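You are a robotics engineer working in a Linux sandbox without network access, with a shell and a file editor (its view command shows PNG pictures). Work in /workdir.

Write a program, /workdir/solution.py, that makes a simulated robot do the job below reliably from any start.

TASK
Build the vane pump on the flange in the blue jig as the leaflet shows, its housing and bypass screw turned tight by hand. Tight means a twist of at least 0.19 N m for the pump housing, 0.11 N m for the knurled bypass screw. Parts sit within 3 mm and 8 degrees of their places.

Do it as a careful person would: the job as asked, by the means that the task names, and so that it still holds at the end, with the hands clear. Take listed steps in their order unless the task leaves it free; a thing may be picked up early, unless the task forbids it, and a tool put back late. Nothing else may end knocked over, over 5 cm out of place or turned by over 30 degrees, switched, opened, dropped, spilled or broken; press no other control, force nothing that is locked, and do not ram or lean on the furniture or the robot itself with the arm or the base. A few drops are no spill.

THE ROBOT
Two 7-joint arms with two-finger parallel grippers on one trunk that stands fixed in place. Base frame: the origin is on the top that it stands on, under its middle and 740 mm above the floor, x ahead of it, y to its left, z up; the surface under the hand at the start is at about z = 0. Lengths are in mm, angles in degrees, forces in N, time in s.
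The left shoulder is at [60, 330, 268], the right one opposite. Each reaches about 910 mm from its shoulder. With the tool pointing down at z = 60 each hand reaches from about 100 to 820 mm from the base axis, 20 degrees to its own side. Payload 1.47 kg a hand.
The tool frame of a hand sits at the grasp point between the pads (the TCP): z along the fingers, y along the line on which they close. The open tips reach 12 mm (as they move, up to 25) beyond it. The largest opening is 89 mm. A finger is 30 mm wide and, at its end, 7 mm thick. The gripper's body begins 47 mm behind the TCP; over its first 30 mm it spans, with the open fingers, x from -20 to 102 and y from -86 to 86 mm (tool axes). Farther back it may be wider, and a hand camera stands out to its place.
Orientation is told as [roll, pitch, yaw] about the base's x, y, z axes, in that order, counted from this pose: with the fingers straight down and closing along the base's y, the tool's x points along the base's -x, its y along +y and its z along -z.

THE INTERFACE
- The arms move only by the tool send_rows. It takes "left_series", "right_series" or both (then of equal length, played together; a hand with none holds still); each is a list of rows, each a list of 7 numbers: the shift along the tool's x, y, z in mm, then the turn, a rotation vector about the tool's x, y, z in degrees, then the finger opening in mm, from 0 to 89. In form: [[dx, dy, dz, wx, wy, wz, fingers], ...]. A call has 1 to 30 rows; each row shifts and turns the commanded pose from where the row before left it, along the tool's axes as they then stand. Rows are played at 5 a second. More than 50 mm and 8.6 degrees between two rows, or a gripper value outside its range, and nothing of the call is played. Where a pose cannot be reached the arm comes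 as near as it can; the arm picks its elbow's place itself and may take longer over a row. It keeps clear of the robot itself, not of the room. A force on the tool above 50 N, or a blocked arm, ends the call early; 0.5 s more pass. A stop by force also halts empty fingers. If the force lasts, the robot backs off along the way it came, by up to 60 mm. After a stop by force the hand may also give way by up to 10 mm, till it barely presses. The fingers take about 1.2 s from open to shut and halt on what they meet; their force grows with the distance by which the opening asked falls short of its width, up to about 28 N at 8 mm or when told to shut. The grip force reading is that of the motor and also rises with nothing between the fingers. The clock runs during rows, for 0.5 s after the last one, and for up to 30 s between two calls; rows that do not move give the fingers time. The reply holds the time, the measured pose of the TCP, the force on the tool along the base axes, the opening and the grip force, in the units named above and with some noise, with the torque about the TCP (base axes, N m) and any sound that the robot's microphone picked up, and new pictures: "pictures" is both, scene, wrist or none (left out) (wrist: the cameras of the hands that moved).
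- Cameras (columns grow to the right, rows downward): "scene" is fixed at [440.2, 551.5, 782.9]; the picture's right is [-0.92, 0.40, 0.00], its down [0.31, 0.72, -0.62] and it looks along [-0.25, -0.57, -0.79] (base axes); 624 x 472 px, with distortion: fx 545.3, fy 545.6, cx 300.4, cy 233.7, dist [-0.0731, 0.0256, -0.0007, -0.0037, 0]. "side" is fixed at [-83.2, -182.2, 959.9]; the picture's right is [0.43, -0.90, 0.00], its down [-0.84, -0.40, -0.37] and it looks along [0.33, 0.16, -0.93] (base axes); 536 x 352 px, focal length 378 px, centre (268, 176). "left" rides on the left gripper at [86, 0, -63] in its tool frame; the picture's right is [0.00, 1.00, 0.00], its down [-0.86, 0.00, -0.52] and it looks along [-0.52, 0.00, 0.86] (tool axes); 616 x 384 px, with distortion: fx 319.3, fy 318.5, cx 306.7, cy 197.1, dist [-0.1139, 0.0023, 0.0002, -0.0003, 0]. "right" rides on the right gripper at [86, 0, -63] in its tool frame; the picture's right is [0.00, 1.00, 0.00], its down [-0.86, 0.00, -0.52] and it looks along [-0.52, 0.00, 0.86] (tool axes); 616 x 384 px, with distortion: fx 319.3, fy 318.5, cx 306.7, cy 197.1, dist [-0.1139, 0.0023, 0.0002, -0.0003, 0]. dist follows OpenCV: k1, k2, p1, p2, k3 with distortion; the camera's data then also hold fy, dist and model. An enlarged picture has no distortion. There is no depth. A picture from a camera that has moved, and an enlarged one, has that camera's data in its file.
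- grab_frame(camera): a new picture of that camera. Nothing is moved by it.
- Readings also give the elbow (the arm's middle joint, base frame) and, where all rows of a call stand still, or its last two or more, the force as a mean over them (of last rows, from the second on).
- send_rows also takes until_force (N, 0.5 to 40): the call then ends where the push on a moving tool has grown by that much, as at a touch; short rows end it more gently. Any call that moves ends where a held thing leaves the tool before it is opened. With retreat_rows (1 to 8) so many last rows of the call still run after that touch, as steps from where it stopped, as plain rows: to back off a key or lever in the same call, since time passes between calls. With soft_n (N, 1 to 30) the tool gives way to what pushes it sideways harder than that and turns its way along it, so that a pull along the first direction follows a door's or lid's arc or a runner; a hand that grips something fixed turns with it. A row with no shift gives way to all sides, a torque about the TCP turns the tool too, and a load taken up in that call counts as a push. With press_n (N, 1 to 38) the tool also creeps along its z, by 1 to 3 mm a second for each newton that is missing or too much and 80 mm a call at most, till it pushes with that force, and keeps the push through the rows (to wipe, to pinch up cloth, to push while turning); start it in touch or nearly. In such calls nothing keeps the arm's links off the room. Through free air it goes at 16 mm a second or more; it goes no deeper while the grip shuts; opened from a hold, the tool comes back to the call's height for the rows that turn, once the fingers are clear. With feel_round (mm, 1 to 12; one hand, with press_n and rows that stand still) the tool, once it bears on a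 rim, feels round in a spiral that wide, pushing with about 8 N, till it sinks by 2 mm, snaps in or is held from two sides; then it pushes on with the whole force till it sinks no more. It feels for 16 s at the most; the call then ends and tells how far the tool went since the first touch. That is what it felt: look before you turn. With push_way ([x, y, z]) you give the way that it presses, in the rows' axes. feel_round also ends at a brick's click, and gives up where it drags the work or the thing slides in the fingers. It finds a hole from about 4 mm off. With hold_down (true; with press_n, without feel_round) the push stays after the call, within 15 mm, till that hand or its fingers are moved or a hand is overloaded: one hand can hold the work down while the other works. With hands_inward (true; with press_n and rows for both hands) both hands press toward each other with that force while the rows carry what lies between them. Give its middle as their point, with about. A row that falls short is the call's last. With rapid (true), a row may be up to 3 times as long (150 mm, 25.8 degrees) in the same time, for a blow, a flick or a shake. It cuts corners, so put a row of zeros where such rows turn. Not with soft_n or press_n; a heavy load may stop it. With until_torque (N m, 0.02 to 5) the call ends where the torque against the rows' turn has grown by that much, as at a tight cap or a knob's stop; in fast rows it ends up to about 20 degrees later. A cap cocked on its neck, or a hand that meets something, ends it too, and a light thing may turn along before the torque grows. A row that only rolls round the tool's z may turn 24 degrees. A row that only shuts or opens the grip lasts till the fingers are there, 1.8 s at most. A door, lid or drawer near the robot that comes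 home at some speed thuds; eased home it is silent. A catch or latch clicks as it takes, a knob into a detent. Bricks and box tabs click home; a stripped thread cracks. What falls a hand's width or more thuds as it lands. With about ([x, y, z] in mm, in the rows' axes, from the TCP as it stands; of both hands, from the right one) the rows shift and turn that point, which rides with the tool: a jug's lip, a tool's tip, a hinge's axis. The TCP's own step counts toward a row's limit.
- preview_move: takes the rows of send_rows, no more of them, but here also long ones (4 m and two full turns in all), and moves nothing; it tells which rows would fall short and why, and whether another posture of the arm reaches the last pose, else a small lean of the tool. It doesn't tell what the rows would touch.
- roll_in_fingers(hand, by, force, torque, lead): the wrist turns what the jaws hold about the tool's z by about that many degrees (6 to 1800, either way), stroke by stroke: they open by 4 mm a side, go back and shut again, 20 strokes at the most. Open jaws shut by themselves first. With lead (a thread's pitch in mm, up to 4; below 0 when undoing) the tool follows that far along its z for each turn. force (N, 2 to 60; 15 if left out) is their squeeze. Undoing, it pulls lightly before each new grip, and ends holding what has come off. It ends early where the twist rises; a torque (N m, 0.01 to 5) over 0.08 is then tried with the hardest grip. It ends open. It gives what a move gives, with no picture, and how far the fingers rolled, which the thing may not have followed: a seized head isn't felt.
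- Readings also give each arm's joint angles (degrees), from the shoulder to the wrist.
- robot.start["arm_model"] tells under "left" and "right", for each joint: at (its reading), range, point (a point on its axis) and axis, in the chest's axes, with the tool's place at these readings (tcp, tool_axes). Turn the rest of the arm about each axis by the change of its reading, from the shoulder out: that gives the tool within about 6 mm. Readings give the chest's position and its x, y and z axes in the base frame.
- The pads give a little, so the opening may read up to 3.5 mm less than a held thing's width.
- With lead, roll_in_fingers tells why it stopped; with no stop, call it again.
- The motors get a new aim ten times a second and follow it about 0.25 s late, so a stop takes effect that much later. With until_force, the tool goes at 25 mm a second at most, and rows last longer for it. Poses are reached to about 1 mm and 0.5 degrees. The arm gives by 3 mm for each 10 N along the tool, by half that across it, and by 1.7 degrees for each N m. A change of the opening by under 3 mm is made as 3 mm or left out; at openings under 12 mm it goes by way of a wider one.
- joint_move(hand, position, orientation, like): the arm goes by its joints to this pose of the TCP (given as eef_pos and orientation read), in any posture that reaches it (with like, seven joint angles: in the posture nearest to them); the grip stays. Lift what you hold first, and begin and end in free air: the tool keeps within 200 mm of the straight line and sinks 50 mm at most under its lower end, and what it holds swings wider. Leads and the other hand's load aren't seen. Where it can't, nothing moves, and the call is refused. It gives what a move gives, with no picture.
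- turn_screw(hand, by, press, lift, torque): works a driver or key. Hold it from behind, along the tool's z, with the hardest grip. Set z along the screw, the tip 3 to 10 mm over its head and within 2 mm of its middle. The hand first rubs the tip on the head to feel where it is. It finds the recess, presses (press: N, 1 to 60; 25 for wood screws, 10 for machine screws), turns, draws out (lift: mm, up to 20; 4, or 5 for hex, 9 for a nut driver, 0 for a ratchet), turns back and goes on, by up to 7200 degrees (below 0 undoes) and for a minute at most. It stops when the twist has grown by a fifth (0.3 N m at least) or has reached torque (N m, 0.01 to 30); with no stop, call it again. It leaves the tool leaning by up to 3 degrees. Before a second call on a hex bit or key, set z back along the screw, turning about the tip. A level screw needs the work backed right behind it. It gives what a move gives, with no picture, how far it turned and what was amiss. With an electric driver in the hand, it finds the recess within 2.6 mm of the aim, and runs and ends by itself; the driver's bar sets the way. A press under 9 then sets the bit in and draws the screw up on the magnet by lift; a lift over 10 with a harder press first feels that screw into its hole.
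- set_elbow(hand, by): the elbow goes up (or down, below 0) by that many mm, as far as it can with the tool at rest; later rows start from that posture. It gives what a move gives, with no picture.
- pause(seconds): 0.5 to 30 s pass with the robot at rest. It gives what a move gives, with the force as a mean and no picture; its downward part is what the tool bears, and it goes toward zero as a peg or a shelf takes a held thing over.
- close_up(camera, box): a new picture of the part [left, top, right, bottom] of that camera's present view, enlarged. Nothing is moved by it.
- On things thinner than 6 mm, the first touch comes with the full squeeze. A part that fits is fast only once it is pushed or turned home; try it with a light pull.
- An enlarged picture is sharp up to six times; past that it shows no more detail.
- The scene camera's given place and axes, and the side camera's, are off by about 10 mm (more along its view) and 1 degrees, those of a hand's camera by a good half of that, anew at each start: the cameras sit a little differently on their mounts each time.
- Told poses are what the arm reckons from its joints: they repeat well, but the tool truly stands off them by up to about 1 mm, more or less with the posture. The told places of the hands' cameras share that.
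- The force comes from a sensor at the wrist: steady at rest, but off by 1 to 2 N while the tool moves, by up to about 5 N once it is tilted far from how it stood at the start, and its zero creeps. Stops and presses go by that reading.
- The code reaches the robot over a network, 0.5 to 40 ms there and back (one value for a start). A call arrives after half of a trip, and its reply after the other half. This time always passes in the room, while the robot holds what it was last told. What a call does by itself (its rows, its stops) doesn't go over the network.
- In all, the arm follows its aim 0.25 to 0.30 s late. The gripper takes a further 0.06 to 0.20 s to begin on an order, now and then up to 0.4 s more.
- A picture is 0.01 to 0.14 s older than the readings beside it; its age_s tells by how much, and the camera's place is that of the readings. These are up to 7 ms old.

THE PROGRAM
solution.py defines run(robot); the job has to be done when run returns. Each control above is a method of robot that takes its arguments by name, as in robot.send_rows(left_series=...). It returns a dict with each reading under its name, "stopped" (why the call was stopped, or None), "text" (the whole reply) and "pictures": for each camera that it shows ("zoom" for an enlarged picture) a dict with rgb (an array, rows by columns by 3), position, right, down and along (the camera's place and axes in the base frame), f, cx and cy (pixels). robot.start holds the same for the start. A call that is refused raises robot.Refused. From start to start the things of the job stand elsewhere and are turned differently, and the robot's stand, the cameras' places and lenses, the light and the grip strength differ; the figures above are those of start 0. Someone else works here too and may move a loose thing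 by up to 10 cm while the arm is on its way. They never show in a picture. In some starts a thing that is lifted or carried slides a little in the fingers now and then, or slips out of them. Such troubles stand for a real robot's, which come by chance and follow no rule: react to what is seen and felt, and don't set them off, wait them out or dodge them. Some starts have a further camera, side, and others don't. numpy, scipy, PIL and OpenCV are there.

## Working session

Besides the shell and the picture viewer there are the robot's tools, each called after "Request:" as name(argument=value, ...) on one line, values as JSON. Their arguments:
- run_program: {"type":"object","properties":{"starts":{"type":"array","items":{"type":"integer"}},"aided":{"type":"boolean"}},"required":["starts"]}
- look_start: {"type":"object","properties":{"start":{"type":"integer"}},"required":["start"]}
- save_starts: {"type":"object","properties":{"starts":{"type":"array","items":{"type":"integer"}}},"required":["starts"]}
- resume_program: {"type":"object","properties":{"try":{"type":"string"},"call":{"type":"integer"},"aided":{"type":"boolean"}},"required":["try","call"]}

Start 0 reads:
time: 0.0
left_eef_pos: [374.1, 114.9, 366.5]
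left_orientation: [0.0, 0.0, 0.0]
left_wrist_force: [0.0, 0.0, 0.0]
left_moment: [0.0, 0.0, 0.0]
left_grip_width: 88.8
left_grip_force: 0.0
left_joint angles: [51.6, -19.2, -13.9, 112.9, -4.5, 85.7, -141.3]
left_elbow: [39.9, 376.2, 562.0]
right_eef_pos: [389.7, -249.8, 291.6]
right_orientation: [0.0, -0.1, 0.1]
right_wrist_force: [0.0, 0.0, 0.0]
right_moment: [0.0, 0.0, 0.0]
right_grip_width: 88.8
right_grip_force: 0.0
right_joint angles: [62.8, -36.6, -37.7, 131.4, -21.9, 79.7, -145.1]
right_elbow: [24.0, -470.1, 527.9]
chest position: [0.0, -0.1, 268.0]
chest axes: [[1.0, -0.0002, 0.0], [0.0002, 1.0, 0.0], [0.0, 0.0, 1.0]]
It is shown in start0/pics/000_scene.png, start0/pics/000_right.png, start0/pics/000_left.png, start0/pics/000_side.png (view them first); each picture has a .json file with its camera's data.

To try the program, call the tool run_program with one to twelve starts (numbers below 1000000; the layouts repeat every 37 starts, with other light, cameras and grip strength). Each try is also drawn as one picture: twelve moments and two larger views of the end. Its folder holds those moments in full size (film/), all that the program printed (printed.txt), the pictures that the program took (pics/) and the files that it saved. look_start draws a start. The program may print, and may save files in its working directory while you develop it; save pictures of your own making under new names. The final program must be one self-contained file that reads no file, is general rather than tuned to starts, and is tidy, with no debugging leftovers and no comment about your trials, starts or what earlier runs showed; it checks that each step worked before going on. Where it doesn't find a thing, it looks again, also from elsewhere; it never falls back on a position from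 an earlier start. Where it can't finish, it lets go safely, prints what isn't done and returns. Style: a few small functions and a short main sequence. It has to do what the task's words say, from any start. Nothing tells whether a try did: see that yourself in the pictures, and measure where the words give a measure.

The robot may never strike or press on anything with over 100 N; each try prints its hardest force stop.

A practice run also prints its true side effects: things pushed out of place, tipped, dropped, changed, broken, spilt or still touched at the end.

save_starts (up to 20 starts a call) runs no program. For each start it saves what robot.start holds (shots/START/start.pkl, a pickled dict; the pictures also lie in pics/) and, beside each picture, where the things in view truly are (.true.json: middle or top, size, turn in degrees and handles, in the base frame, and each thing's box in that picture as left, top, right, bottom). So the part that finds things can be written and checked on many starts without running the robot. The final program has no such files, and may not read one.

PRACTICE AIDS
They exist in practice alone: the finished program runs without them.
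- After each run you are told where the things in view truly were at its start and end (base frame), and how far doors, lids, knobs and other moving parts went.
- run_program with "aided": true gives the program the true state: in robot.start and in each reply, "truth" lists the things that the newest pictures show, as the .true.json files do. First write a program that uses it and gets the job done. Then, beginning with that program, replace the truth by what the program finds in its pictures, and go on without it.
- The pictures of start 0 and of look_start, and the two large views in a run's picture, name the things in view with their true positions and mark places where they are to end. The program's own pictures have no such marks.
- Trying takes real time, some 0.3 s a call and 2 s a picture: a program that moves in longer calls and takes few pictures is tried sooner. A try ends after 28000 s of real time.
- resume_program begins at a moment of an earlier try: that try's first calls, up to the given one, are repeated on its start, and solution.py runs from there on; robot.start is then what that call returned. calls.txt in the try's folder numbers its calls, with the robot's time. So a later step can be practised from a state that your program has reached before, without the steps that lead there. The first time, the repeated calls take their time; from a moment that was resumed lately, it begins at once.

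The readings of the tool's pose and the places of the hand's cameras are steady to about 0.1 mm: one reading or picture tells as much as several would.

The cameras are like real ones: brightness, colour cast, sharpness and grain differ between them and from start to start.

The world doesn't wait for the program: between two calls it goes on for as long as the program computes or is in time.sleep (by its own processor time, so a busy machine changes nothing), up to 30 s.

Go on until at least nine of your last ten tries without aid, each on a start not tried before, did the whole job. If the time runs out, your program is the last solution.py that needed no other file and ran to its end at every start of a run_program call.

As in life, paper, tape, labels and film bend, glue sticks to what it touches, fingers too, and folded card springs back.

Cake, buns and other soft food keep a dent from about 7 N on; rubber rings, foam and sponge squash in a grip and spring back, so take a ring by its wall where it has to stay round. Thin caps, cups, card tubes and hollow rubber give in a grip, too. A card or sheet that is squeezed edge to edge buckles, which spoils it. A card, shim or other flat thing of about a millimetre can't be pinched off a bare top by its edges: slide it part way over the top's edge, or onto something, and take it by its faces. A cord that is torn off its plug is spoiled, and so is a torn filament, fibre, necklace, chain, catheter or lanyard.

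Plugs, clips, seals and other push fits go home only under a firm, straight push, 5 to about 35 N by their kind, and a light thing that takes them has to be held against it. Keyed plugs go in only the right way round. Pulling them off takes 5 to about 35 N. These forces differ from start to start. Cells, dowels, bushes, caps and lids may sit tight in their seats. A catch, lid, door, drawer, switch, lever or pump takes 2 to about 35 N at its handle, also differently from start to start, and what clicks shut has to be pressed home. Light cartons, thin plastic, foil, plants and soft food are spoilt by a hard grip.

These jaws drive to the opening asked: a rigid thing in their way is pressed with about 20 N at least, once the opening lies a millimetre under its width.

```bash
cd /workdir; ls -laR . | head -50; for f in start0/pics/*.json; do echo $f; cat $f; echo; done; nproc; free -g; python3 -c "import cv2, numpy, scipy; print(cv2.__version__, numpy.__version__, scipy.__version__)"; pip list 2>/dev/null
```

```text
.:
total 16
drwxr-xr-x  4 agent agent 4096 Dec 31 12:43 .
drwxr-xr-x 22 root  root  4096 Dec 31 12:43 ..
drwxr-xr-x  2 agent agent 4096 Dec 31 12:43 pics
drwxr-xr-x  3 agent agent 4096 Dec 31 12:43 start0

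./pics:
total 8
drwxr-xr-x 2 agent agent 4096 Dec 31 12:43 .
drwxr-xr-x 4 agent agent 4096 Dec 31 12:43 ..

./start0:
total 12
drwxr-xr-x 3 agent agent 4096 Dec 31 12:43 .
drwxr-xr-x 4 agent agent 4096 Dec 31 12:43 ..
drwxr-xr-x 2 agent agent 4096 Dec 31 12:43 pics

./start0/pics:
total 1316
drwxr-xr-x 2 agent agent   4096 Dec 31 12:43 .
drwxr-xr-x 3 agent agent   4096 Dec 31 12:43 ..
-rw-r--r-- 1 agent agent    271 Jan  1  1970 000_left.json
-rw-r--r-- 1 agent agent 319234 Jan  1  1970 000_left.png
-rw-r--r-- 1 agent agent    274 Jan  1  1970 000_right.json
-rw-r--r-- 1 agent agent 334786 Jan  1  1970 000_right.png
-rw-r--r-- 1 agent agent    272 Jan  1  1970 000_scene.json
-rw-r--r-- 1 agent agent 378650 Jan  1  1970 000_scene.png
-rw-r--r-- 1 agent agent    195 Jan  1  1970 000_side.json
-rw-r--r-- 1 agent agent 283337 Jan  1  1970 000_side.png
start0/pics/000_left.json
{"position": [288.4, 114.2, 428.7], "right": [0.0011, 1.0, -0.0014], "down": [0.8559, -0.0002, 0.517], "along": [0.517, -0.0018, -0.8559], "f": 319.3, "cx": 306.7, "cy": 197.1, "fy": 318.5, "dist": [-0.1139, 0.0023, 0.0002, -0.0003, 0], "model": "radial", "age_s": 0.046}
start0/pics/000_right.json
{"position": [302.8, -249.7, 356.1], "right": [-0.0015, 1.0, -0.0009], "down": [0.8548, 0.0017, 0.5188], "along": [0.5188, -0.0001, -0.8548], "f": 319.3, "cx": 306.7, "cy": 197.1, "fy": 318.5, "dist": [-0.1139, 0.0023, 0.0002, -0.0003, 0], "model": "radial", "age_s": 0.028}
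start0/pics/000_scene.json
{"position": [440.2, 551.5, 782.9], "right": [-0.917, 0.3988, 0.0], "down": [0.3138, 0.7217, -0.617], "along": [-0.2461, -0.5658, -0.787], "f": 545.3, "cx": 300.4, "cy": 233.7, "fy": 545.6, "dist": [-0.0731, 0.0256, -0.0007, -0.0037, 0], "model": "radial", "age_s": 0.036}
start0/pics/000_side.json
{"position": [-83.2, -182.2, 959.9], "right": [0.4269, -0.9043, 0.0], "down": [-0.8412, -0.3971, -0.367], "along": [0.3319, 0.1567, -0.9302], "f": 378.5, "cx": 268.0, "cy": 176.0, "age_s": 0.029}
2
               total        used        free      shared  buff/cache   available
Mem:               3           0           3           0           0           3
Swap:              0           0           0
4.12.0 2.3.5 1.16.1
```

View /workdir/start0/pics/000_scene.png

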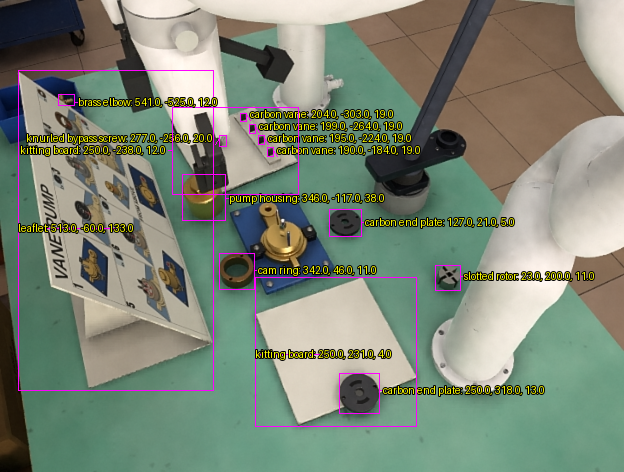

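View /workdir/start0/pics/000_right.png

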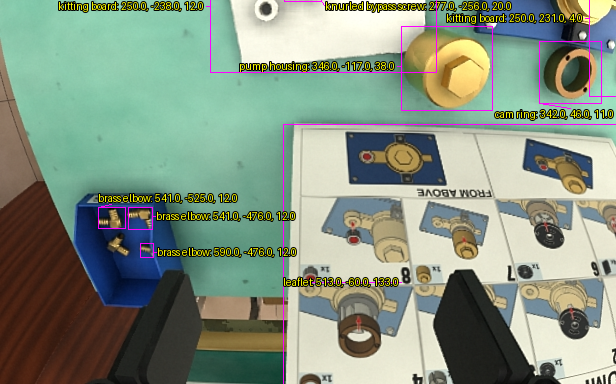

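View /workdir/start0/pics/000_left.png

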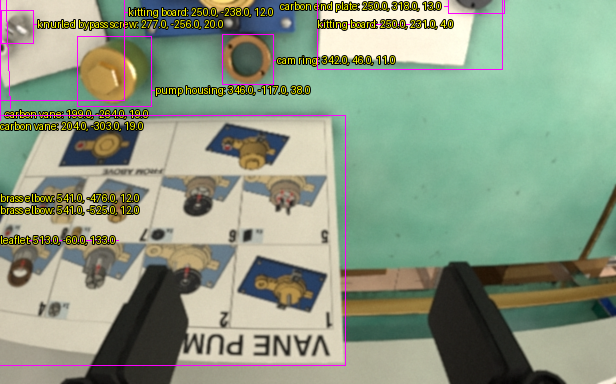

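View /workdir/start0/pics/000_side.png

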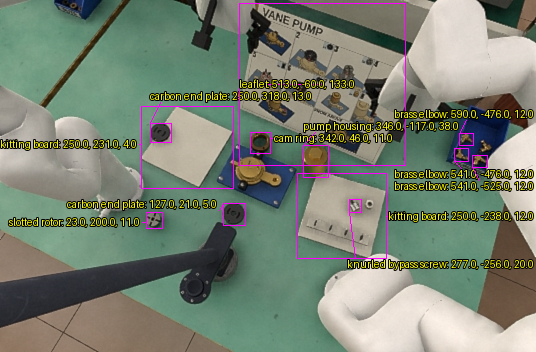

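Request:
save_starts(starts=[0,1,2,3,4,5,6,7,8,9,10,11,12,13,14,15,16,17,18,19])

```text
shots/0: start.pkl, pics/000_scene.true.json, pics/000_right.true.json, pics/000_left.true.json, pics/000_side.true.json
shots/1: start.pkl, pics/000_scene.true.json, pics/000_right.true.json, pics/000_left.true.json, pics/000_side.true.json
shots/2: start.pkl, pics/000_scene.true.json, pics/000_right.true.json, pics/000_left.true.json, pics/000_side.true.json
shots/3: start.pkl, pics/000_scene.true.json, pics/000_right.true.json, pics/000_left.true.json, pics/000_side.true.json
shots/4: start.pkl, pics/000_scene.true.json, pics/000_right.true.json, pics/000_left.true.json, pics/000_side.true.json
shots/5: start.pkl, pics/000_scene.true.json, pics/000_right.true.json, pics/000_left.true.json, pics/000_side.true.json
shots/6: start.pkl, pics/000_scene.true.json, pics/000_right.true.json, pics/000_left.true.json, pics/000_side.true.json
shots/7: start.pkl, pics/000_scene.true.json, pics/000_right.true.json, pics/000_left.true.json, pics/000_side.true.json
shots/8: start.pkl, pics/000_scene.true.json, pics/000_right.true.json, pics/000_left.true.json, pics/000_side.true.json
shots/9: start.pkl, pics/000_scene.true.json, pics/000_right.true.json, pics/000_left.true.json, pics/000_side.true.json
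shots/10: start.pkl, pics/000_scene.true.json, pics/000_right.true.json, pics/000_left.true.json, pics/000_side.true.json
shots/11: start.pkl, pics/000_scene.true.json, pics/000_right.true.json, pics/000_left.true.json, pics/000_side.true.json
shots/12: start.pkl, pics/000_scene.true.json, pics/000_right.true.json, pics/000_left.true.json, pics/000_side.true.json
shots/13: start.pkl, pics/000_scene.true.json, pics/000_right.true.json, pics/000_left.true.json, pics/000_side.true.json
shots/14: start.pkl, pics/000_scene.true.json, pics/000_right.true.json, pics/000_left.true.json, pics/000_side.true.json
shots/15: start.pkl, pics/000_scene.true.json, pics/000_right.true.json, pics/000_left.true.json, pics/000_side.true.json
shots/16: start.pkl, pics/000_scene.true.json, pics/000_right.true.json, pics/000_left.true.json, pics/000_side.true.json
shots/17: start.pkl, pics/000_scene.true.json, pics/000_right.true.json, pics/000_left.true.json, pics/000_side.true.json
shots/18: start.pkl, pics/000_scene.true.json, pics/000_right.true.json, pics/000_left.true.json, pics/000_side.true.json
shots/19: start.pkl, pics/000_scene.true.json, pics/000_right.true.json, pics/000_left.true.json, pics/000_side.true.json
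```

```bash
cd /workdir; ls; ls -R shots/0; cat shots/0/pics/*scene*.true.json
```

```text
pics
shots
start0
shots/0:
pics
start.pkl

shots/0/pics:
000_left.json
000_left.png
000_left.true.json
000_right.json
000_right.png
000_right.true.json
000_scene.json
000_scene.png
000_scene.true.json
000_side.json
000_side.png
000_side.true.json
{"time_s": 0.0, "things": [{"name": "carbon end plate", "centre": [250.0, 318.0, 13.0], "size": [57.0, 57.0, 9.0], "yaw": 176.0, "tilt": 0, "foot_top_z": [8.0, 17.0], "box": [339, 373, 379, 413]}, {"name": "slotted rotor", "centre": [23.0, 200.0, 11.0], "size": [36.0, 36.0, 22.0], "yaw": 97.0, "tilt": 0, "foot_top_z": [0.0, 22.0], "box": [435, 265, 460, 290]}, {"name": "cam ring", "centre": [342.0, 46.0, 11.0], "size": [57.0, 57.0, 22.0], "yaw": 49.0, "tilt": 0, "foot_top_z": [0.0, 22.0], "box": [219, 253, 254, 289]}, {"name": "carbon vane", "centre": [190.0, -184.0, 19.0], "size": [11.0, 4.0, 22.0], "yaw": 7.0, "tilt": 0, "foot_top_z": [8.0, 30.0], "box": [267, 147, 273, 156]}, {"name": "carbon vane", "centre": [195.0, -224.0, 19.0], "size": [11.0, 4.0, 22.0], "yaw": 7.0, "tilt": 0, "foot_top_z": [8.0, 30.0], "box": [258, 135, 264, 144]}, {"name": "carbon vane", "centre": [199.0, -264.0, 19.0], "size": [11.0, 4.0, 22.0], "yaw": 7.0, "tilt": 0, "foot_top_z": [8.0, 30.0], "box": [249, 124, 255, 133]}, {"name": "carbon vane", "centre": [204.0, -303.0, 19.0], "size": [11.0, 4.0, 22.0], "yaw": 7.0, "tilt": 0, "foot_top_z": [8.0, 30.0], "box": [240, 113, 246, 121]}, {"name": "carbon end plate", "centre": [127.0, 21.0, 5.0], "size": [57.0, 57.0, 9.0], "yaw": -1.0, "tilt": 0, "foot_top_z": [0.0, 9.0], "box": [329, 209, 361, 236]}, {"name": "pump housing", "centre": [346.0, -117.0, 38.0], "size": [67.0, 67.0, 69.0], "yaw": -59.0, "tilt": 7, "foot_top_z":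 [-1.0, 78.0], "box": [182, 174, 225, 220]}, {"name": "knurled bypass screw", "centre": [277.0, -256.0, 20.0], "size": [25.0, 24.0, 30.0], "yaw": -39.0, "tilt": 90, "foot_top_z": [8.0, 32.0], "box": [219, 135, 226, 146]}, {"name": "leaflet", "centre": [513.0, -60.0, 133.0], "size": [420.0, 193.0, 265.0], "yaw": -91.0, "tilt": 0, "foot_top_z": [0.0, 265.0], "box": [18, 70, 213, 390]}, {"name": "kitting board", "centre": [250.0, -238.0, 12.0], "size": [190.0, 190.0, 23.0], "yaw": -83.0, "tilt": 0, "foot_top_z": [0.0, 23.0], "box": [172, 107, 298, 194]}, {"name": "brass elbow", "centre": [541.0, -476.0, 12.0], "size": [32.0, 31.0, 16.0], "yaw": -83.0, "tilt": 0, "foot_top_z": [4.0, 20.0]}, {"name": "kitting board", "centre": [250.0, 231.0, 4.0], "size": [190.0, 190.0, 8.0], "yaw": -92.0, "tilt": 0, "foot_top_z": [0.0, 8.0], "box": [255, 277, 416, 426]}, {"name": "brass elbow", "centre": [590.0, -476.0, 12.0], "size": [32.0, 31.0, 16.0], "yaw": 167.0, "tilt": 0, "foot_top_z": [4.0, 20.0]}, {"name": "brass elbow", "centre": [541.0, -525.0, 12.0], "size": [32.0, 31.0, 16.0], "yaw": 178.0, "tilt": 0, "foot_top_z": [4.0, 20.0], "box": [58, 94, 74, 105]}]}
```

Request:
save_starts(starts=[20,21,22,23,24,25,26,27,28,29,30,31,32,33,34,35,36])

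```text
shots/20: start.pkl, pics/000_scene.true.json, pics/000_right.true.json, pics/000_left.true.json, pics/000_side.true.json
shots/21: start.pkl, pics/000_scene.true.json, pics/000_right.true.json, pics/000_left.true.json, pics/000_side.true.json
shots/22: start.pkl, pics/000_scene.true.json, pics/000_right.true.json, pics/000_left.true.json, pics/000_side.true.json
shots/23: start.pkl, pics/000_scene.true.json, pics/000_right.true.json, pics/000_left.true.json, pics/000_side.true.json
shots/24: start.pkl, pics/000_scene.true.json, pics/000_right.true.json, pics/000_left.true.json, pics/000_side.true.json
shots/25: start.pkl, pics/000_scene.true.json, pics/000_right.true.json, pics/000_left.true.json, pics/000_side.true.json
shots/26: start.pkl, pics/000_scene.true.json, pics/000_right.true.json, pics/000_left.true.json, pics/000_side.true.json
shots/27: start.pkl, pics/000_scene.true.json, pics/000_right.true.json, pics/000_left.true.json, pics/000_side.true.json
shots/28: start.pkl, pics/000_scene.true.json, pics/000_right.true.json, pics/000_left.true.json, pics/000_side.true.json
shots/29: start.pkl, pics/000_scene.true.json, pics/000_right.true.json, pics/000_left.true.json, pics/000_side.true.json
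shots/30: start.pkl, pics/000_scene.true.json, pics/000_right.true.json, pics/000_left.true.json, pics/000_side.true.json
shots/31: start.pkl, pics/000_scene.true.json, pics/000_right.true.json, pics/000_left.true.json, pics/000_side.true.json
shots/32: start.pkl, pics/000_scene.true.json, pics/000_right.true.json, pics/000_left.true.json, pics/000_side.true.json
shots/33: start.pkl, pics/000_scene.true.json, pics/000_right.true.json, pics/000_left.true.json, pics/000_side.true.json
shots/34: start.pkl, pics/000_scene.true.json, pics/000_right.true.json, pics/000_left.true.json, pics/000_side.true.json
shots/35: start.pkl, pics/000_scene.true.json, pics/000_right.true.json, pics/000_left.true.json, pics/000_side.true.json
shots/36: start.pkl, pics/000_scene.true.json, pics/000_right.true.json, pics/000_left.true.json, pics/000_side.true.json
```

```bash
cd /workdir; cat > summ.py <<'E'
import json,glob,pickle,sys
import numpy as np
for s in range(37):
    th={}
    for f in glob.glob(f'shots/{s}/pics/*.true.json'):
        for t in json.load(open(f))['things']:
            th[(t['name'],tuple(t['centre']))]=t
    st=pickle.load(open(f'shots/{s}/start.pkl','rb'))
    print('==',s,list(st['pictures']),st['left_eef_pos'],st['right_eef_pos'],st.get('chest position'), st['pictures']['scene']['position'])
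    out=[]
    for k,t in sorted(th.items()):
        if 'elbow' in t['name']: continue
        out.append(f"{t['name'].split()[-1]} {[int(v) for v in t['centre']]} y{t['yaw']:.0f}"+(f" t{t['tilt']}" if t['tilt'] else ''))
    print('  '+'; '.join(out))
E
python3 summ.py; python3 -c "
import pickle
st=pickle.load(open('shots/0/start.pkl','rb'))
for k,v in st.items():
    if k=='pictures':
        for c,p in v.items(): print(c,{a:(b if a!='rgb' else b.shape) for a,b in p.items()})
    else: print(k,v)
"
```

```text
== 0 ['scene', 'right', 'left', 'side'] [374.1, 114.9, 366.5] [389.7, -249.8, 291.6] [0.0, -0.1, 268.0] [440.2 551.5 782.9]
  ring [342, 46, 11] y49; plate [127, 21, 5] y-1; plate [250, 318, 13] y176; vane [190, -184, 19] y7; vane [195, -224, 19] y7; vane [199, -264, 19] y7; vane [204, -303, 19] y7; board [250, -238, 12] y-83; board [250, 231, 4] y-92; screw [277, -256, 20] y-39 t90; leaflet [513, -60, 133] y-91; housing [346, -117, 38] y-59 t7; rotor [23, 200, 11] y97
== 1 ['scene', 'right', 'left', 'side'] [504.7, -10.5, 274.3] [214.1, -699.9, 294.1] [-0.2, -0.1, 268.0] [ 414.3 -998.3  792. ]
  ring [179, 191, 19] y-4; plate [301, 55, 10] y-121 t12; plate [415, 135, 5] y1; vane [256, -393, 19] y-4; vane [259, -353, 19] y-4; vane [261, -313, 19] y-4; vane [264, -273, 19] y-4; board [227, 140, 4] y-68; screw [316, -507, 12] y-141 t90; leaflet [599, -128, 133] y-97; housing [423, -313, 41] y-54 t12; rotor [166, -46, 11] y-96
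== 2 ['scene', 'right', 'left', 'side'] [419.5, 446.5, 322.4] [462.0, 19.1, 288.5] [0.1, -0.1, 268.0] [ 174. -112. 1025.]
  ring [293, 543, 19] y-109; plate [415, 383, 13] y-11; plate [426, 534, 10] y-76 t12; board [214, -66, 12] y-121; board [340, 446, 4] y-102; screw [443, -67, 12] y-103 t90; leaflet [579, 166, 133] y-91; housing [413, 11, 34] y119; rotor [214, 236, 11] y179
== 3 ['scene', 'right', 'left', 'side'] [432.5, 166.0, 293.3] [358.2, -158.9, 346.7] [-0.0, 0.1, 268.0] [ 353.5 -986.1  786.5]
  ring [205, 11, 11] y176; plate [364, 254, 13] y107; plate [421, 3, 5] y85; vane [227, -233, 19] y-3; vane [229, -193, 19] y-3; vane [231, -153, 19] y-3; vane [234, -113, 19] y-3; board [283, -176, 12] y-93; board [318, 339, 4] y-76; screw [500, -161, 12] y73 t90; leaflet [592, 126, 133] y-84; housing [390, -116, 40] y-124 t12; rotor [123, 181, 11] y-155
== 4 ['scene', 'right', 'left', 'side'] [486.7, 95.4, 343.1] [270.8, -670.7, 316.0] [-0.0, -0.0, 268.1] [ 627.3 -842.9  799.2]
  ring [64, 183, 11] y69; plate [411, 337, 5] y-132; plate [416, 114, 9] y107 t10; vane [186, -330, 19] y-21; vane [201, -293, 19] y-21; vane [215, -256, 19] y-21; vane [230, -219, 19] y-21; board [290, 162, 4] y-79; screw [214, -363, 20] y-102 t90; leaflet [616, -28, 133] y-97; housing [334, -308, 42] y176; rotor [211, 146, 19] y146
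== 5 ['scene', 'right', 'left', 'side'] [351.7, 172.4, 372.4] [366.9, -137.3, 354.4] [-0.1, 0.2, 268.1] [-130.8 -344.2  877. ]
  ring [202, 256, 19] y145; plate [380, 442, 5] y-52; plate [426, 231, 5] y-152; vane [183, -229, 19] y-10; vane [190, -189, 19] y-10; vane [197, -150, 19] y-10; vane [204, -110, 19] y-10; board [246, -179, 12] y-100; board [253, 271, 4] y-104; screw [402, -209, 12] y-151 t90; leaflet [595, 14, 133] y-89; housing [382, -116, 39] y-23 t8; rotor [268, 214, 19] y153
== 6 ['scene', 'right', 'left', 'side'] [381.9, 84.0, 338.7] [413.0, -208.6, 275.2] [-0.2, 0.1, 268.1] [749.9 506.9 679.9]
  ring [270, 160, 19] y-47; plate [392, 65, 5] y84; plate [395, 286, 11] y120 t12; vane [237, -280, 19] y0; vane [237, -240, 19] y0; vane [237, -200, 19] y0; vane [237, -160, 19] y0; board [290, -220, 12] y-90; board [292, 212, 4] y-88; screw [221, -374, 12] y-79 t90; leaflet [587, 70, 133] y-80; housing [303, -144, 42] y95; rotor [268, 358, 11] y-134
== 7 ['scene', 'right', 'left', 'side'] [447.3, 117.9, 274.4] [445.2, -216.4, 296.1] [-0.1, -0.1, 268.0] [-215.5 -407.   863.7]
  ring [95, 152, 11] y-137; plate [428, 34, 5] y9; plate [501, 297, 5] y-27; vane [278, -279, 19] y-9; vane [284, -240, 19] y-9; vane [290, -200, 19] y-9; vane [296, -161, 19] y-9; board [290, 250, 4] y-90; board [339, -228, 12] y-99; screw [348, -255, 20] y169 t90; leaflet [615, 23, 133] y-93; housing [389, -160, 42] y-47; rotor [139, -119, 11] y0
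== 8 ['scene', 'right', 'left', 'side'] [421.9, 190.1, 295.3] [434.2, -160.6, 274.9] [-0.1, 0.2, 267.9] [1182.1 -368.8  847.8]
  ring [141, 203, 11] y119; plate [287, 437, 10] y-60 t10; plate [326, 216, 10] y0 t11; vane [203, -266, 19] y-3; vane [206, -226, 19] y-3; vane [208, -186, 19] y-3; vane [210, -146, 19] y-3; board [260, -209, 12] y-93; board [320, 324, 4] y-92; screw [329, -348, 12] y101 t90; leaflet [523, -48, 133] y-80; bin [590, -450, 30] y-90; housing [325, -129, 42] y-11; rotor [247, 236, 19] y-18
== 9 ['scene', 'right', 'left', 'side'] [486.1, 95.1, 349.9] [364.7, -284.1, 306.7] [-0.0, 0.1, 268.0] [ 474.3 -783.6  656.5]
  ring [295, 301, 19] y133; plate [339, 166, 13] y-63; plate [429, -52, 5] y97; vane [195, -311, 19] y-2; vane [196, -271, 19] y-2; vane [198, -231, 19] y-2; vane [199, -191, 19] y-2; board [250, -253, 12] y-92; board [255, 202, 4] y-72; screw [488, -367, 12] y-76 t90; leaflet [602, -9, 133] y-87; housing [425, -218, 34] y118; rotor [124, 14, 11] y-8
== 10 ['scene', 'right', 'left', 'side'] [318.7, -29.0, 381.6] [379.0, -516.7, 301.8] [0.1, 0.2, 267.8] [654.9  85.2 905.8]
  ring [93, 127, 11] y29; plate [414, 165, 5] y-133; plate [439, -81, 5] y-150; vane [241, -390, 19] y-6; vane [244, -350, 19] y-6; vane [248, -310, 19] y-6; vane [252, -270, 19] y-6; board [290, 100, 4] y-90; board [299, -335, 12] y-96; screw [468, -389, 12] y114 t90; bin [640, -650, 30] y-90; housing [371, -322, 42] y-95; rotor [126, -54, 11] y-106
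== 11 ['scene', 'right', 'left', 'side'] [389.7, 38.0, 283.3] [446.3, -493.3, 295.9] [-0.0, 0.2, 267.9] [  15.1  -66.8 1141.4]
  ring [136, 209, 11] y55; plate [102, 16, 5] y127; plate [119, -103, 5] y40; vane [250, -327, 19] y-1; vane [251, -287, 19] y-1; vane [251, -247, 19] y-1; vane [252, -207, 19] y-1; board [290, 200, 4] y-90; screw [257, -423, 12] y136 t90; leaflet [604, -48, 133] y-92; bin [640, -550, 30] y-90; housing [425, -208, 39] y-74 t9; rotor [215, 362, 11] y-22
== 12 ['scene', 'right', 'left', 'side'] [317.5, 43.4, 370.5] [408.6, -217.7, 283.5] [0.1, -0.0, 268.1] [  -6.1 -436.   893.5]
  ring [308, 338, 15] y-163 t9; plate [40, 184, 5] y165; plate [282, 227, 13] y55; vane [183, -308, 19] y-30; vane [203, -273, 19] y-30; vane [223, -238, 19] y-30; vane [243, -204, 19] y-30; board [259, -282, 12] y-120; board [287, 215, 4] y-120; screw [231, -317, 20] y-13 t90; leaflet [533, -59, 133] y-89; housing [291, -257, 42] y-135; rotor [367, 11, 11] y167
== 13 ['scene', 'right', 'left', 'side'] [366.9, 135.4, 376.7] [345.2, -185.2, 337.9] [-0.0, 0.1, 267.9] [ 591.4 -719.7  629.9]
  ring [268, 289, 19] y11; plate [97, -47, 5] y-76; plate [373, 303, 13] y-78; vane [177, -291, 19] y-6; vane [182, -251, 19] y-6; vane [186, -212, 19] y-6; vane [190, -172, 19] y-6; board [237, -237, 12] y-96; board [312, 224, 4] y-76; screw [221, -418, 12] y151 t90; leaflet [604, -75, 133] y-86; housing [356, -236, 39] y51 t9; rotor [419, -124, 11] y32
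== 14 ['scene', 'right', 'left', 'side'] [367.1, 136.1, 380.8] [371.8, -122.8, 324.3] [-0.1, -0.2, 268.1] [ 635.7 -387.   783.5]
  ring [239, 292, 16] y-21 t11; plate [401, 235, 11] y75 t14; plate [412, -3, 5] y-24; vane [205, -242, 19] y-17; vane [216, -204, 19] y-17; vane [228, -165, 19] y-17; vane [239, -127, 19] y-17; board [273, -200, 12] y-107; board [345, 323, 4] y-74; screw [356, -249, 20] y-175 t90; leaflet [598, 119, 133] y-91; housing [414, -136, 38] y166 t7; rotor [178, 106, 11] y140
== 15 ['scene', 'right', 'left', 'side'] [507.6, 32.8, 336.2] [378.4, -265.6, 294.9] [0.1, 0.0, 268.3] [ 356.8 -759.4  650.8]
  ring [192, 379, 11] y144; plate [108, 11, 5] y-60; plate [270, 111, 13] y-160; vane [184, -193, 19] y10; vane [191, -232, 19] y10; vane [197, -271, 19] y10; vane [204, -311, 19] y10; board [246, -243, 12] y-80; screw [195, -411, 12] y-45 t90; leaflet [568, -92, 133] y-88; housing [297, -165, 42] y56; rotor [334, -44, 11] y-14
== 16 ['scene', 'right', 'left', 'side'] [462.1, 246.8, 292.0] [436.5, -154.2, 272.0] [-0.1, 0.0, 267.8] [-242.  -345.   775.2]
  ring [163, 67, 11] y-37; plate [326, 370, 11] y-167 t14; plate [410, 192, 5] y9; vane [245, -72, 19] y2; vane [246, -112, 19] y2; vane [248, -152, 19] y2; vane [249, -192, 19] y2; board [248, 266, 4] y-88; board [300, -131, 12] y-88; screw [163, -267, 12] y-167 t90; leaflet [613, 65, 133] y-89; bin [640, -450, 30] y-90; housing [421, -84, 39] y-92 t8; rotor [260, 467, 11] y75
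== 17 ['scene', 'right', 'left', 'side'] [384.5, 71.9, 348.5] [476.2, -414.2, 275.9] [-0.1, -0.1, 268.1] [ -68.3  -45.1 1094.6]
  ring [103, 189, 11] y73; plate [222, 287, 13] y-165; plate [434, 11, 5] y75; vane [275, -251, 19] y16; vane [286, -289, 19] y16; vane [296, -328, 19] y16; vane [307, -366, 19] y16; board [342, -294, 12] y-74; screw [470, -369, 12] y-15 t90; bin [640, -550, 30] y-90; housing [409, -194, 40] y74 t11; rotor [153, -49, 11] y97
== 18 ['scene', 'right', 'left', 'side'] [385.0, -71.0, 354.4] [68.4, -730.3, 295.9] [-0.1, 0.0, 268.0] [ 635.  -776.5  866.9]
  ring [366, 155, 11] y12; plate [98, 23, 5] y-98; plate [396, -186, 5] y-32; vane [146, -541, 19] y-11; vane [154, -501, 19] y-11; vane [162, -462, 19] y-11; vane [170, -423, 19] y-11; board [210, -492, 12] y-101; board [289, -5, 4] y-90; screw [212, -530, 20] y-82 t90; leaflet [580, -171, 133] y-82; housing [324, -517, 39] y-174 t9; rotor [200, -108, 17] y60 t21
== 19 ['scene', 'right', 'left', 'side'] [382.3, 395.3, 311.6] [462.5, -3.5, 379.9] [-0.0, 0.0, 268.0] [ 634.2 -590.3 1068. ]
  ring [299, 321, 19] y2; plate [403, 505, 13] y50; plate [414, 156, 5] y-162; vane [164, -93, 19] y22; vane [178, -130, 19] y22; vane [193, -167, 19] y22; vane [208, -204, 19] y22; board [331, 416, 4] y-86; screw [321, -147, 20] y50 t90; leaflet [595, 232, 133] y-99; housing [315, -18, 39] y160 t9; rotor [400, 77, 11] y168
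== 20 ['scene', 'right', 'left', 'side'] [420.9, 193.4, 316.3] [425.1, -183.4, 299.9] [-0.2, 0.0, 267.9] [ -73.3  137.  1086.7]
  ring [162, 145, 11] y-26; plate [166, 463, 5] y76; plate [440, 345, 5] y-173; vane [123, -198, 19] y-2; vane [124, -158, 19] y-2; vane [126, -118, 19] y-2; vane [128, -78, 19] y-2; board [178, -140, 12] y-92; board [290, 300, 4] y-90; screw [385, -278, 12] y-92 t90; leaflet [554, 26, 133] y-87; housing [254, -128, 42] y13; rotor [403, 33, 11] y115
== 21 ['scene', 'right', 'left', 'side'] [379.9, 95.6, 371.7] [405.2, -279.9, 381.3] [-0.2, -0.1, 267.9] [-330.  -327.4  890.2]
  ring [144, 46, 11] y-7; plate [21, 213, 5] y74; plate [396, 337, 13] y124; vane [230, -131, 19] y6; vane [234, -171, 19] y6; vane [239, -210, 19] y6; vane [243, -250, 19] y6; board [289, -185, 12] y-84; board [337, 324, 4] y-110; screw [361, -193, 20] y-160 t90; leaflet [606, 152, 133] y-100; housing [365, -74, 39] y-23 t9; rotor [154, 241, 11] y121
== 22 ['scene', 'right', 'left', 'side'] [328.9, 326.2, 375.0] [317.0, -49.5, 381.0] [0.1, -0.1, 268.0] [723.5 159.3 891.2]
  ring [202, 519, 11] y-103; plate [93, 132, 5] y49; plate [349, 269, 9] y51 t9; vane [113, -99, 19] y26; vane [148, -171, 19] y26; vane [166, -207, 19] y26; board [187, -129, 12] y-64; board [226, 317, 4] y-87; screw [202, -157, 20] y-159 t90; leaflet [561, 124, 133] y-97; housing [278, -73, 41] y36 t12; rotor [138, 38, 11] y169
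== 23 ['scene', 'right', 'left', 'side'] [356.6, 162.4, 356.0] [384.3, -77.9, 333.8] [0.0, 0.0, 268.1] [390.6 612.7 860.5]
  ring [397, 401, 11] y119; plate [172, 130, 5] y107; plate [372, 283, 13] y-124; vane [128, -75, 19] y2; vane [130, -115, 19] y2; vane [131, -155, 19] y2; vane [132, -195, 19] y2; board [183, -134, 12] y-88; board [262, 324, 4] y-70; screw [212, -272, 12] y52 t90; leaflet [545, 3, 133] y-98; housing [274, -112, 42] y-34; rotor [92, 109, 11] y-118
== 24 ['scene', 'right', 'left', 'side'] [317.3, 46.0, 372.5] [362.1, -288.6, 310.2] [0.1, -0.0, 268.1] [ 688.3 -630.5  648.1]
  ring [136, 191, 11] y92; plate [177, -70, 5] y-121; plate [470, 225, 5] y84; vane [210, -310, 19] y-3; vane [212, -270, 19] y-3; vane [214, -230, 19] y-3; vane [216, -190, 19] y-3; board [266, -253, 12] y-93; board [290, 200, 4] y-90; screw [202, -418, 12] y33 t90; leaflet [539, -118, 133] y-90; housing [350, -246, 42] y-108; rotor [358, 342, 11] y-31
== 25 ['scene', 'right', 'left', 'side'] [415.1, 204.5, 309.9] [365.9, -139.3, 317.8] [0.0, 0.1, 268.1] [ 317.1 -643.   668.5]
  ring [166, 123, 11] y-83; plate [293, 257, 13] y-163; plate [443, 113, 5] y22; vane [167, -233, 19] y-12; vane [175, -194, 19] y-12; vane [184, -155, 19] y-12; vane [192, -116, 19] y-12; board [231, -185, 12] y-102; board [335, 275, 4] y-89; screw [451, -136, 12] y159 t90; leaflet [623, 65, 133] y-93; housing [349, -94, 39] y73 t8; rotor [180, 363, 11] y132
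== 26 ['scene', 'right', 'left', 'side'] [365.0, 141.0, 339.1] [376.8, -109.6, 331.1] [-0.1, 0.0, 267.8] [759.4 414.9 835.3]
  ring [258, 460, 11] y-45; plate [118, 219, 5] y72; plate [183, 97, 5] y59; vane [170, -257, 19] y-6; vane [175, -217, 19] y-6; vane [179, -177, 19] y-6; vane [184, -137, 19] y-6; board [230, -203, 12] y-96; board [290, 300, 4] y-90; screw [235, -354, 12] y-71 t90; leaflet [615, 121, 133] y-89; housing [255, -117, 42] y-119; rotor [125, 16, 11] y7
== 27 ['scene', 'right', 'left', 'side'] [379.5, 313.2, 289.8] [463.0, -13.0, 378.1] [-0.1, -0.1, 267.9] [ 534.8 -550.9  634. ]
  ring [136, 192, 11] y27; plate [147, 508, 5] y37; plate [378, 101, 5] y-68; vane [180, -81, 19] y5; vane [183, -121, 19] y5; vane [187, -161, 19] y5; vane [190, -200, 19] y5; board [240, 350, 4] y-90; screw [369, -181, 12] y-9 t90; leaflet [562, 42, 133] y-81; housing [361, -84, 39] y-109 t8; rotor [-19, 222, 11] y105
== 28 ['scene', 'right', 'left', 'side'] [517.3, 84.9, 367.9] [411.4, -295.4, 382.0] [-0.1, -0.1, 267.9] [  -1.8 -531.2  809. ]
  ring [146, 105, 11] y154; plate [68, 215, 5] y100; plate [233, 222, 9] y94 t10; vane [179, -139, 19] y9; vane [185, -178, 19] y9; vane [192, -218, 19] y9; vane [198, -257, 19] y9; board [241, -190, 12] y-81; screw [418, -195, 12] y-73 t90; leaflet [594, 41, 133] y-86; housing [331, -154, 42] y-168; rotor [401, 164, 11] y166
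== 29 ['scene', 'right', 'left', 'side'] [390.3, -33.0, 305.1] [186.1, -710.1, 294.0] [-0.0, 0.1, 267.9] [ 593.3 -894.5  791.7]
  ring [259, 86, 19] y-163; plate [127, -38, 5] y150; plate [404, -204, 5] y46; vane [179, -437, 19] y-6; vane [183, -397, 19] y-6; vane [187, -357, 19] y-6; vane [192, -317, 19] y-6; board [194, 94, 4] y-51; board [238, -383, 12] y-96; screw [367, -438, 12] y-26 t90; leaflet [607, -147, 133] y-80; housing [324, -325, 42] y21; rotor [409, 159, 11] y-34
== 30 ['scene', 'right', 'left', 'side'] [349.6, 175.4, 333.8] [386.4, -63.6, 339.0] [0.0, -0.1, 267.9] [ -36.7  155.6 1087.6]
  ring [228, 293, 19] y39; plate [305, 468, 5] y16; plate [384, 247, 13] y113; vane [160, -109, 19] y15; vane [171, -147, 19] y15; vane [181, -186, 19] y15; vane [191, -225, 19] y15; board [227, -153, 12] y-75; board [292, 279, 4] y-91; screw [306, -215, 20] y105 t90; leaflet [559, 114, 133] y-86; housing [443, -200, 34] y117; rotor [263, 195, 19] y-6
== 31 ['scene', 'right', 'left', 'side'] [462.1, -22.8, 351.6] [68.6, -730.7, 326.9] [0.3, 0.0, 268.0] [ 425.6 -902.2  886.7]
  ring [210, 257, 11] y-67; plate [226, 11, 13] y-34; plate [402, 17, 5] y-20; vane [173, -463, 19] y-2; vane [175, -423, 19] y-2; vane [176, -383, 19] y-2; vane [178, -343, 19] y-2; board [219, 60, 4] y-70; screw [379, -518, 12] y53 t90; leaflet [611, -197, 133] y-93; housing [348, -382, 39] y-138 t9; rotor [118, -187, 11] y176
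== 32 ['scene', 'right', 'left', 'side'] [383.1, 78.5, 369.0] [379.4, -265.1, 319.1] [0.1, 0.1, 268.0] [846.2 -78.  861.8]
  ring [376, 351, 11] y-174; plate [328, 85, 9] y135 t10; plate [377, 226, 13] y135; vane [192, -252, 19] y10; vane [199, -291, 19] y10; vane [206, -331, 19] y10; vane [213, -370, 19] y10; board [255, -302, 12] y-80; board [290, 200, 4] y-90; screw [316, -289, 20] y-167 t90; leaflet [606, 53, 133] y-87; housing [283, -213, 42] y17; rotor [198, 166, 19] y69
== 33 ['scene', 'right', 'left', 'side'] [462.3, 22.6, 299.2] [372.1, -274.8, 352.8] [0.2, 0.0, 268.1] [718.7  42.9 850. ]
  ring [138, 199, 11] y-153; plate [154, -64, 5] y-31; plate [438, 22, 5] y166; vane [222, -181, 19] y4; vane [224, -221, 19] y4; vane [227, -260, 19] y4; vane [229, -300, 19] y4; board [278, -237, 12] y-86; board [290, 200, 4] y-90; screw [270, -311, 20] y-149 t90; leaflet [599, -55, 133] y-91; housing [364, -197, 42] y-66; rotor [421, 251, 11] y-129
== 34 ['scene', 'right', 'left', 'side'] [415.9, 203.5, 286.6] [484.7, -89.3, 293.8] [-0.1, -0.1, 268.1] [ 355.2 -569.9  740.9]
  ring [433, 103, 11] y126; plate [278, 325, 13] y163; plate [389, 462, 5] y-40; vane [122, -167, 19] y-15; vane [132, -128, 19] y-15; vane [142, -90, 19] y-15; vane [153, -51, 19] y-15; board [188, -123, 12] y-105; board [336, 329, 4] y-103; screw [257, -170, 20] y-176 t90; leaflet [614, 76, 133] y-84; housing [419, -118, 34] y65; rotor [138, 82, 11] y-114
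== 35 ['scene', 'right', 'left', 'side'] [374.8, 115.2, 346.4] [411.7, -212.0, 327.8] [-0.0, -0.0, 268.1] [ -57.7 -434.7  857. ]
  ring [197, 56, 11] y-77; plate [402, 312, 9] y146 t9; plate [404, -83, 5] y-76; vane [165, -148, 19] y4; vane [168, -188, 19] y4; board [223, -204, 12] y-86; board [287, 287, 4] y-79; screw [365, -228, 12] y-170 t90; leaflet [574, 112, 133] y-87; housing [285, -167, 42] y32; rotor [219, -59, 11] y131
== 36 ['scene', 'right', 'left', 'side'] [462.1, 20.7, 351.9] [448.6, -412.5, 319.5] [0.1, -0.1, 268.2] [ 743.  -191.2  907.8]
  ring [152, -92, 11] y57; plate [313, 308, 13] y-63; vane [287, -207, 19] y1; vane [287, -167, 19] y1; vane [288, -287, 19] y1; vane [288, -247, 19] y1; board [340, -226, 12] y-89; screw [246, -385, 12] y46 t90; leaflet [598, 70, 133] y-79; bin [640, -550, 30] y-90; housing [353, -222, 42] y-100; rotor [415, 20, 11] y-16
stopped None
text time: 0.0
left_eef_pos: [374.1, 114.9, 366.5]
left_orientation: [0.0, 0.0, 0.0]
left_wrist_force: [0.0, 0.0, 0.0]
left_moment: [0.0, 0.0, 0.0]
left_grip_width: 88.8
left_grip_force: 0.0
left_joint angles: [51.6, -19.2, -13.9, 112.9, -4.5, 85.7, -141.3]
left_elbow: [39.9, 376.2, 562.0]
right_eef_pos: [389.7, -249.8, 291.6]
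right_orientation: [0.0, -0.1, 0.1]
right_wrist_force: [0.0, 0.0, 0.0]
right_moment: [0.0, 0.0, 0.0]
right_grip_width: 88.8
right_grip_force: 0.0
right_joint angles: [62.8, -36.6, -37.7, 131.4, -21.9, 79.7, -145.1]
right_elbow: [24.0, -470.1, 527.9]
chest position: [0.0, -0.1, 268.0]
chest axes: [[1.0, -0.0002, 0.0], [0.0002, 1.0, 0.0], [0.0, 0.0, 1.0]]
time 0.0
left_eef_pos [374.1, 114.9, 366.5]
left_orientation [0.0, 0.0, 0.0]
left_wrist_force [0.0, 0.0, 0.0]
left_moment [0.0, 0.0, 0.0]
left_grip_width 88.8
left_grip_force 0.0
left_joint angles [51.6, -19.2, -13.9, 112.9, -4.5, 85.7, -141.3]
left_elbow [39.9, 376.2, 562.0]
right_eef_pos [389.7, -249.8, 291.6]
right_orientation [0.0, -0.1, 0.1]
right_wrist_force [0.0, 0.0, 0.0]
right_moment [0.0, 0.0, 0.0]
right_grip_width 88.8
right_grip_force 0.0
right_joint angles [62.8, -36.6, -37.7, 131.4, -21.9, 79.7, -145.1]
right_elbow [24.0, -470.1, 527.9]
chest position [0.0, -0.1, 268.0]
chest axes [[1.0, -0.0002, 0.0], [0.0002, 1.0, 0.0], [0.0, 0.0, 1.0]]
scene {'position': array([440.2, 551.5, 782.9]), 'right': array([-0.917 ,  0.3988,  0.    ]), 'down': array([ 0.3138,  0.7217, -0.617 ]), 'along': array([-0.2461, -0.5658, -0.787 ]), 'f': 545.3, 'cx': 300.4, 'cy': 233.7, 'fy': 545.6, 'dist': array([-0.0731,  0.0256, -0.0007, -0.0037,  0.    ]), 'model': 'radial', 'age_s': 0.036, 'rgb': (472, 624, 3)}
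right {'position': array([ 302.8, -249.7,  356.1]), 'right': array([-1.5e-03,  1.0e+00, -9.0e-04]), 'down': array([0.8548, 0.0017, 0.5188]), 'along': array([ 5.188e-01, -1.000e-04, -8.548e-01]), 'f': 319.3, 'cx': 306.7, 'cy': 197.1, 'fy': 318.5, 'dist': array([-0.1139,  0.0023,  0.0002, -0.0003,  0.    ]), 'model': 'radial', 'age_s': 0.028, 'rgb': (384, 616, 3)}
left {'position': array([288.4, 114.2, 428.7]), 'right': array([ 0.0011,  1.    , -0.0014]), 'down': array([ 8.559e-01, -2.000e-04,  5.170e-01]), 'along': array([ 0.517 , -0.0018, -0.8559]), 'f': 319.3, 'cx': 306.7, 'cy': 197.1, 'fy': 318.5, 'dist': array([-0.1139,  0.0023,  0.0002, -0.0003,  0.    ]), 'model': 'radial', 'age_s': 0.046, 'rgb': (384, 616, 3)}
side {'position': array([ -83.2, -182.2,  959.9]), 'right': array([ 0.4269, -0.9043,  0.    ]), 'down': array([-0.8412, -0.3971, -0.367 ]), 'along': array([ 0.3319,  0.1567, -0.9302]), 'f': 378.5, 'cx': 268.0, 'cy': 176.0, 'age_s': 0.029, 'rgb': (352, 536, 3)}
arm_model {'left': {'at': [51.59, -19.17, -13.91, 112.93, -4.52, 85.68, -141.26], 'range': [[-175.0, 175.0], [-116.0, 118.0], [-175.0, 175.0], [-3.0, 181.0], [-175.0, 175.0], [-95.0, 178.0], [-175.0, 175.0]], 'point': [[60.0, 330.0, 0.0], [60.0, 330.0, 0.0], [0.2, 405.4, 276.8], [40.0, 375.5, 293.5], [314.7, 162.9, 345.1], [314.7, 162.9, 345.1], [374.0, 115.2, 248.1]], 'axis': [[0.0, 0.0, -1.0], [0.7836, 0.6213, 0.0], [0.204, -0.2573, -0.9446], [0.6195, 0.781, -0.079], [-0.7776, 0.6243, 0.0745], [0.626, 0.7798, -0.0004], [-0.0004, 0.0008, 1.0]], 'slides': [False, False, False, False, False, False, False], 'tcp': [374.0, 115.1, 98.3], 'tool_axes': [[-1.0, 0.0003, -0.0004], [0.0003, 1.0, -0.0008], [0.0004, -0.0008, -1.0]]}, 'right': {'at': [62.78, -36.61, -37.7, 131.4, -21.85, 79.74, -145.1], 'range': [[-175.0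, 175.0], [-116.0, 118.0], [-175.0, 175.0], [-3.0, 181.0], [-175.0, 175.0], [-95.0, 178.0], [-175.0, 175.0]], 'point': [[60.0, -330.0, 0.0], [60.0, -330.0, 0.0], [-19.9, -485.4, 235.2], [23.9, -470.4, 260.0], [326.9, -293.3, 270.3], [326.9, -293.3, 270.3], [389.4, -249.8, 173.4]], 'axis': [[0.0, 0.0, 1.0], [-0.8893, 0.4574, 0.0], [-0.2728, -0.5304, 0.8027], [-0.479, 0.7984, 0.3648], [0.8063, 0.5645, -0.1768], [-0.5738, 0.819, -0.0017], [0.0021, -0.0006, -1.0]], 'slides': [False, False, False, False, False, False, False], 'tcp': [389.7, -249.9, 23.6], 'tool_axes': [[-1.0, -0.0021, -0.0021], [-0.0021, 1.0, -0.0006], [0.0021, -0.0006, -1.0]]}}
```

```bash
cd /workdir; cat > mont.py <<'E'
import sys,cv2,numpy as np
def mont(files,out,cols=3,w=None,labels=True):
    ims=[cv2.imread(f) if isinstance(f,str) else f for f in files]
    if w: ims=[cv2.resize(i,(w,int(i.shape[0]*w/i.shape[1])),interpolation=cv2.INTER_AREA if w<i.shape[1] else cv2.INTER_CUBIC) for i in ims]
    H=max(i.shape[0] for i in ims);W=max(i.shape[1] for i in ims)
    rows=(len(ims)+cols-1)//cols
    M=np.zeros((rows*H,cols*W,3),np.uint8)
    for k,i in enumerate(ims):
        r,c=divmod(k,cols);M[r*H:r*H+i.shape[0],c*W:c*W+i.shape[1]]=i
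        if labels and isinstance(files[k],str): cv2.putText(M,files[k][-32:],(c*W+2,r*H+12),0,0.4,(0,255,255),1)
    cv2.imwrite(out,M)
if __name__=='__main__':
    mont(sys.argv[4:],sys.argv[1],int(sys.argv[2]),int(sys.argv[3]) or None)
E
python3 mont.py /tmp/m.png 3 0 shots/{1,2,3,4,8,12,18,22,27}/pics/000_side.png
cat > lib0.py <<'E'
import numpy as np, cv2, pickle
from scipy.spatial.transform import Rotation as Rot
R0 = np.diag([-1., 1., -1.])
def rot(rpy): return Rot.from_euler('xyz', rpy, degrees=True).as_matrix() @ R0
class Arm:
    def __init__(s, robot, side):
        s.r=robot; s.side=side; s.last=robot.start
        s.p=np.array(robot.start[side+'_eef_pos'],float); s.R=rot(robot.start[side+'_orientation']); s.g=robot.start[side+'_grip_width']
    def rows(s,p,R,g,step=45,astep=8):
        d=np.array(p,float)-s.p; w=Rot.from_matrix(s.R.T@R).as_rotvec()
        n=max(1,int(np.ceil(max(np.linalg.norm(d)/step,np.degrees(np.linalg.norm(w))/astep))))
        out=[];Rk=s.R
        for k in range(n):
            out.append([*map(float,Rk.T@d/n),*map(float,np.degrees(w)/n),float(g)]); Rk=Rk@Rot.from_rotvec(w/n).as_matrix()
        return out
    def go(s,p=None,rpy=None,g=None,step=45,hold=0,**kw):
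        p=s.p if p is None else np.array(p,float); R=s.R if rpy is None else rot(rpy); g=s.g if g is None else g
        rows=s.rows(p,R,g,step)+[[0,0,0,0,0,0,float(g)]]*hold
        for i in range(0,len(rows),30):
            s.last=s.r.send_rows(**{s.side+'_series':rows[i:i+30]},**kw)
        s.p=p;s.R=R;s.g=g
        L=s.last
        print('go',np.round(p,1),rpy,g,'->',L[s.side+'_eef_pos'],L[s.side+'_orientation'],L[s.side+'_wrist_force'],L[s.side+'_grip_width'],L[s.side+'_joint angles'],L['stopped'])
        if L['stopped']: s.p=np.array(L[s.side+'_eef_pos']); s.R=rot(L[s.side+'_orientation'])
        return L
E
cat lib0.py > solution.py; cat >> solution.py <<'E'
def run(robot):
    L=Arm(robot,'left');R=Arm(robot,'right')
    L.go([300,330,360])
    R.go([380,-60,300],[0,-10,0])
    r=robot.grab_frame(camera='right');print(r['text'])
    for b in ([50,0,350,200],[270,0,570,200],[50,130,350,330],[270,130,570,330]):
        r=robot.close_up(camera='right',box=b);print(r['text'],{k:v for k,v in r['pictures']['zoom'].items() if k!='rgb'},r['pictures']['zoom']['rgb'].shape)
    R.go([300,-350,360],[0,0,0])
    r=robot.grab_frame(camera='side')
    r=robot.close_up(camera='side',box=[235,0,410,165]);print(r['text'])
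    r=robot.close_up(camera='scene',box=[225,185,335,295]);print(r['text'])
    R.go([250,0,120],[0,0,0])
    r=robot.grab_frame(camera='right');print(r['text'])
    r=robot.close_up(camera='right',box=[200,70,420,280]);print(r['text'])
E
```

```text
(no output)
```

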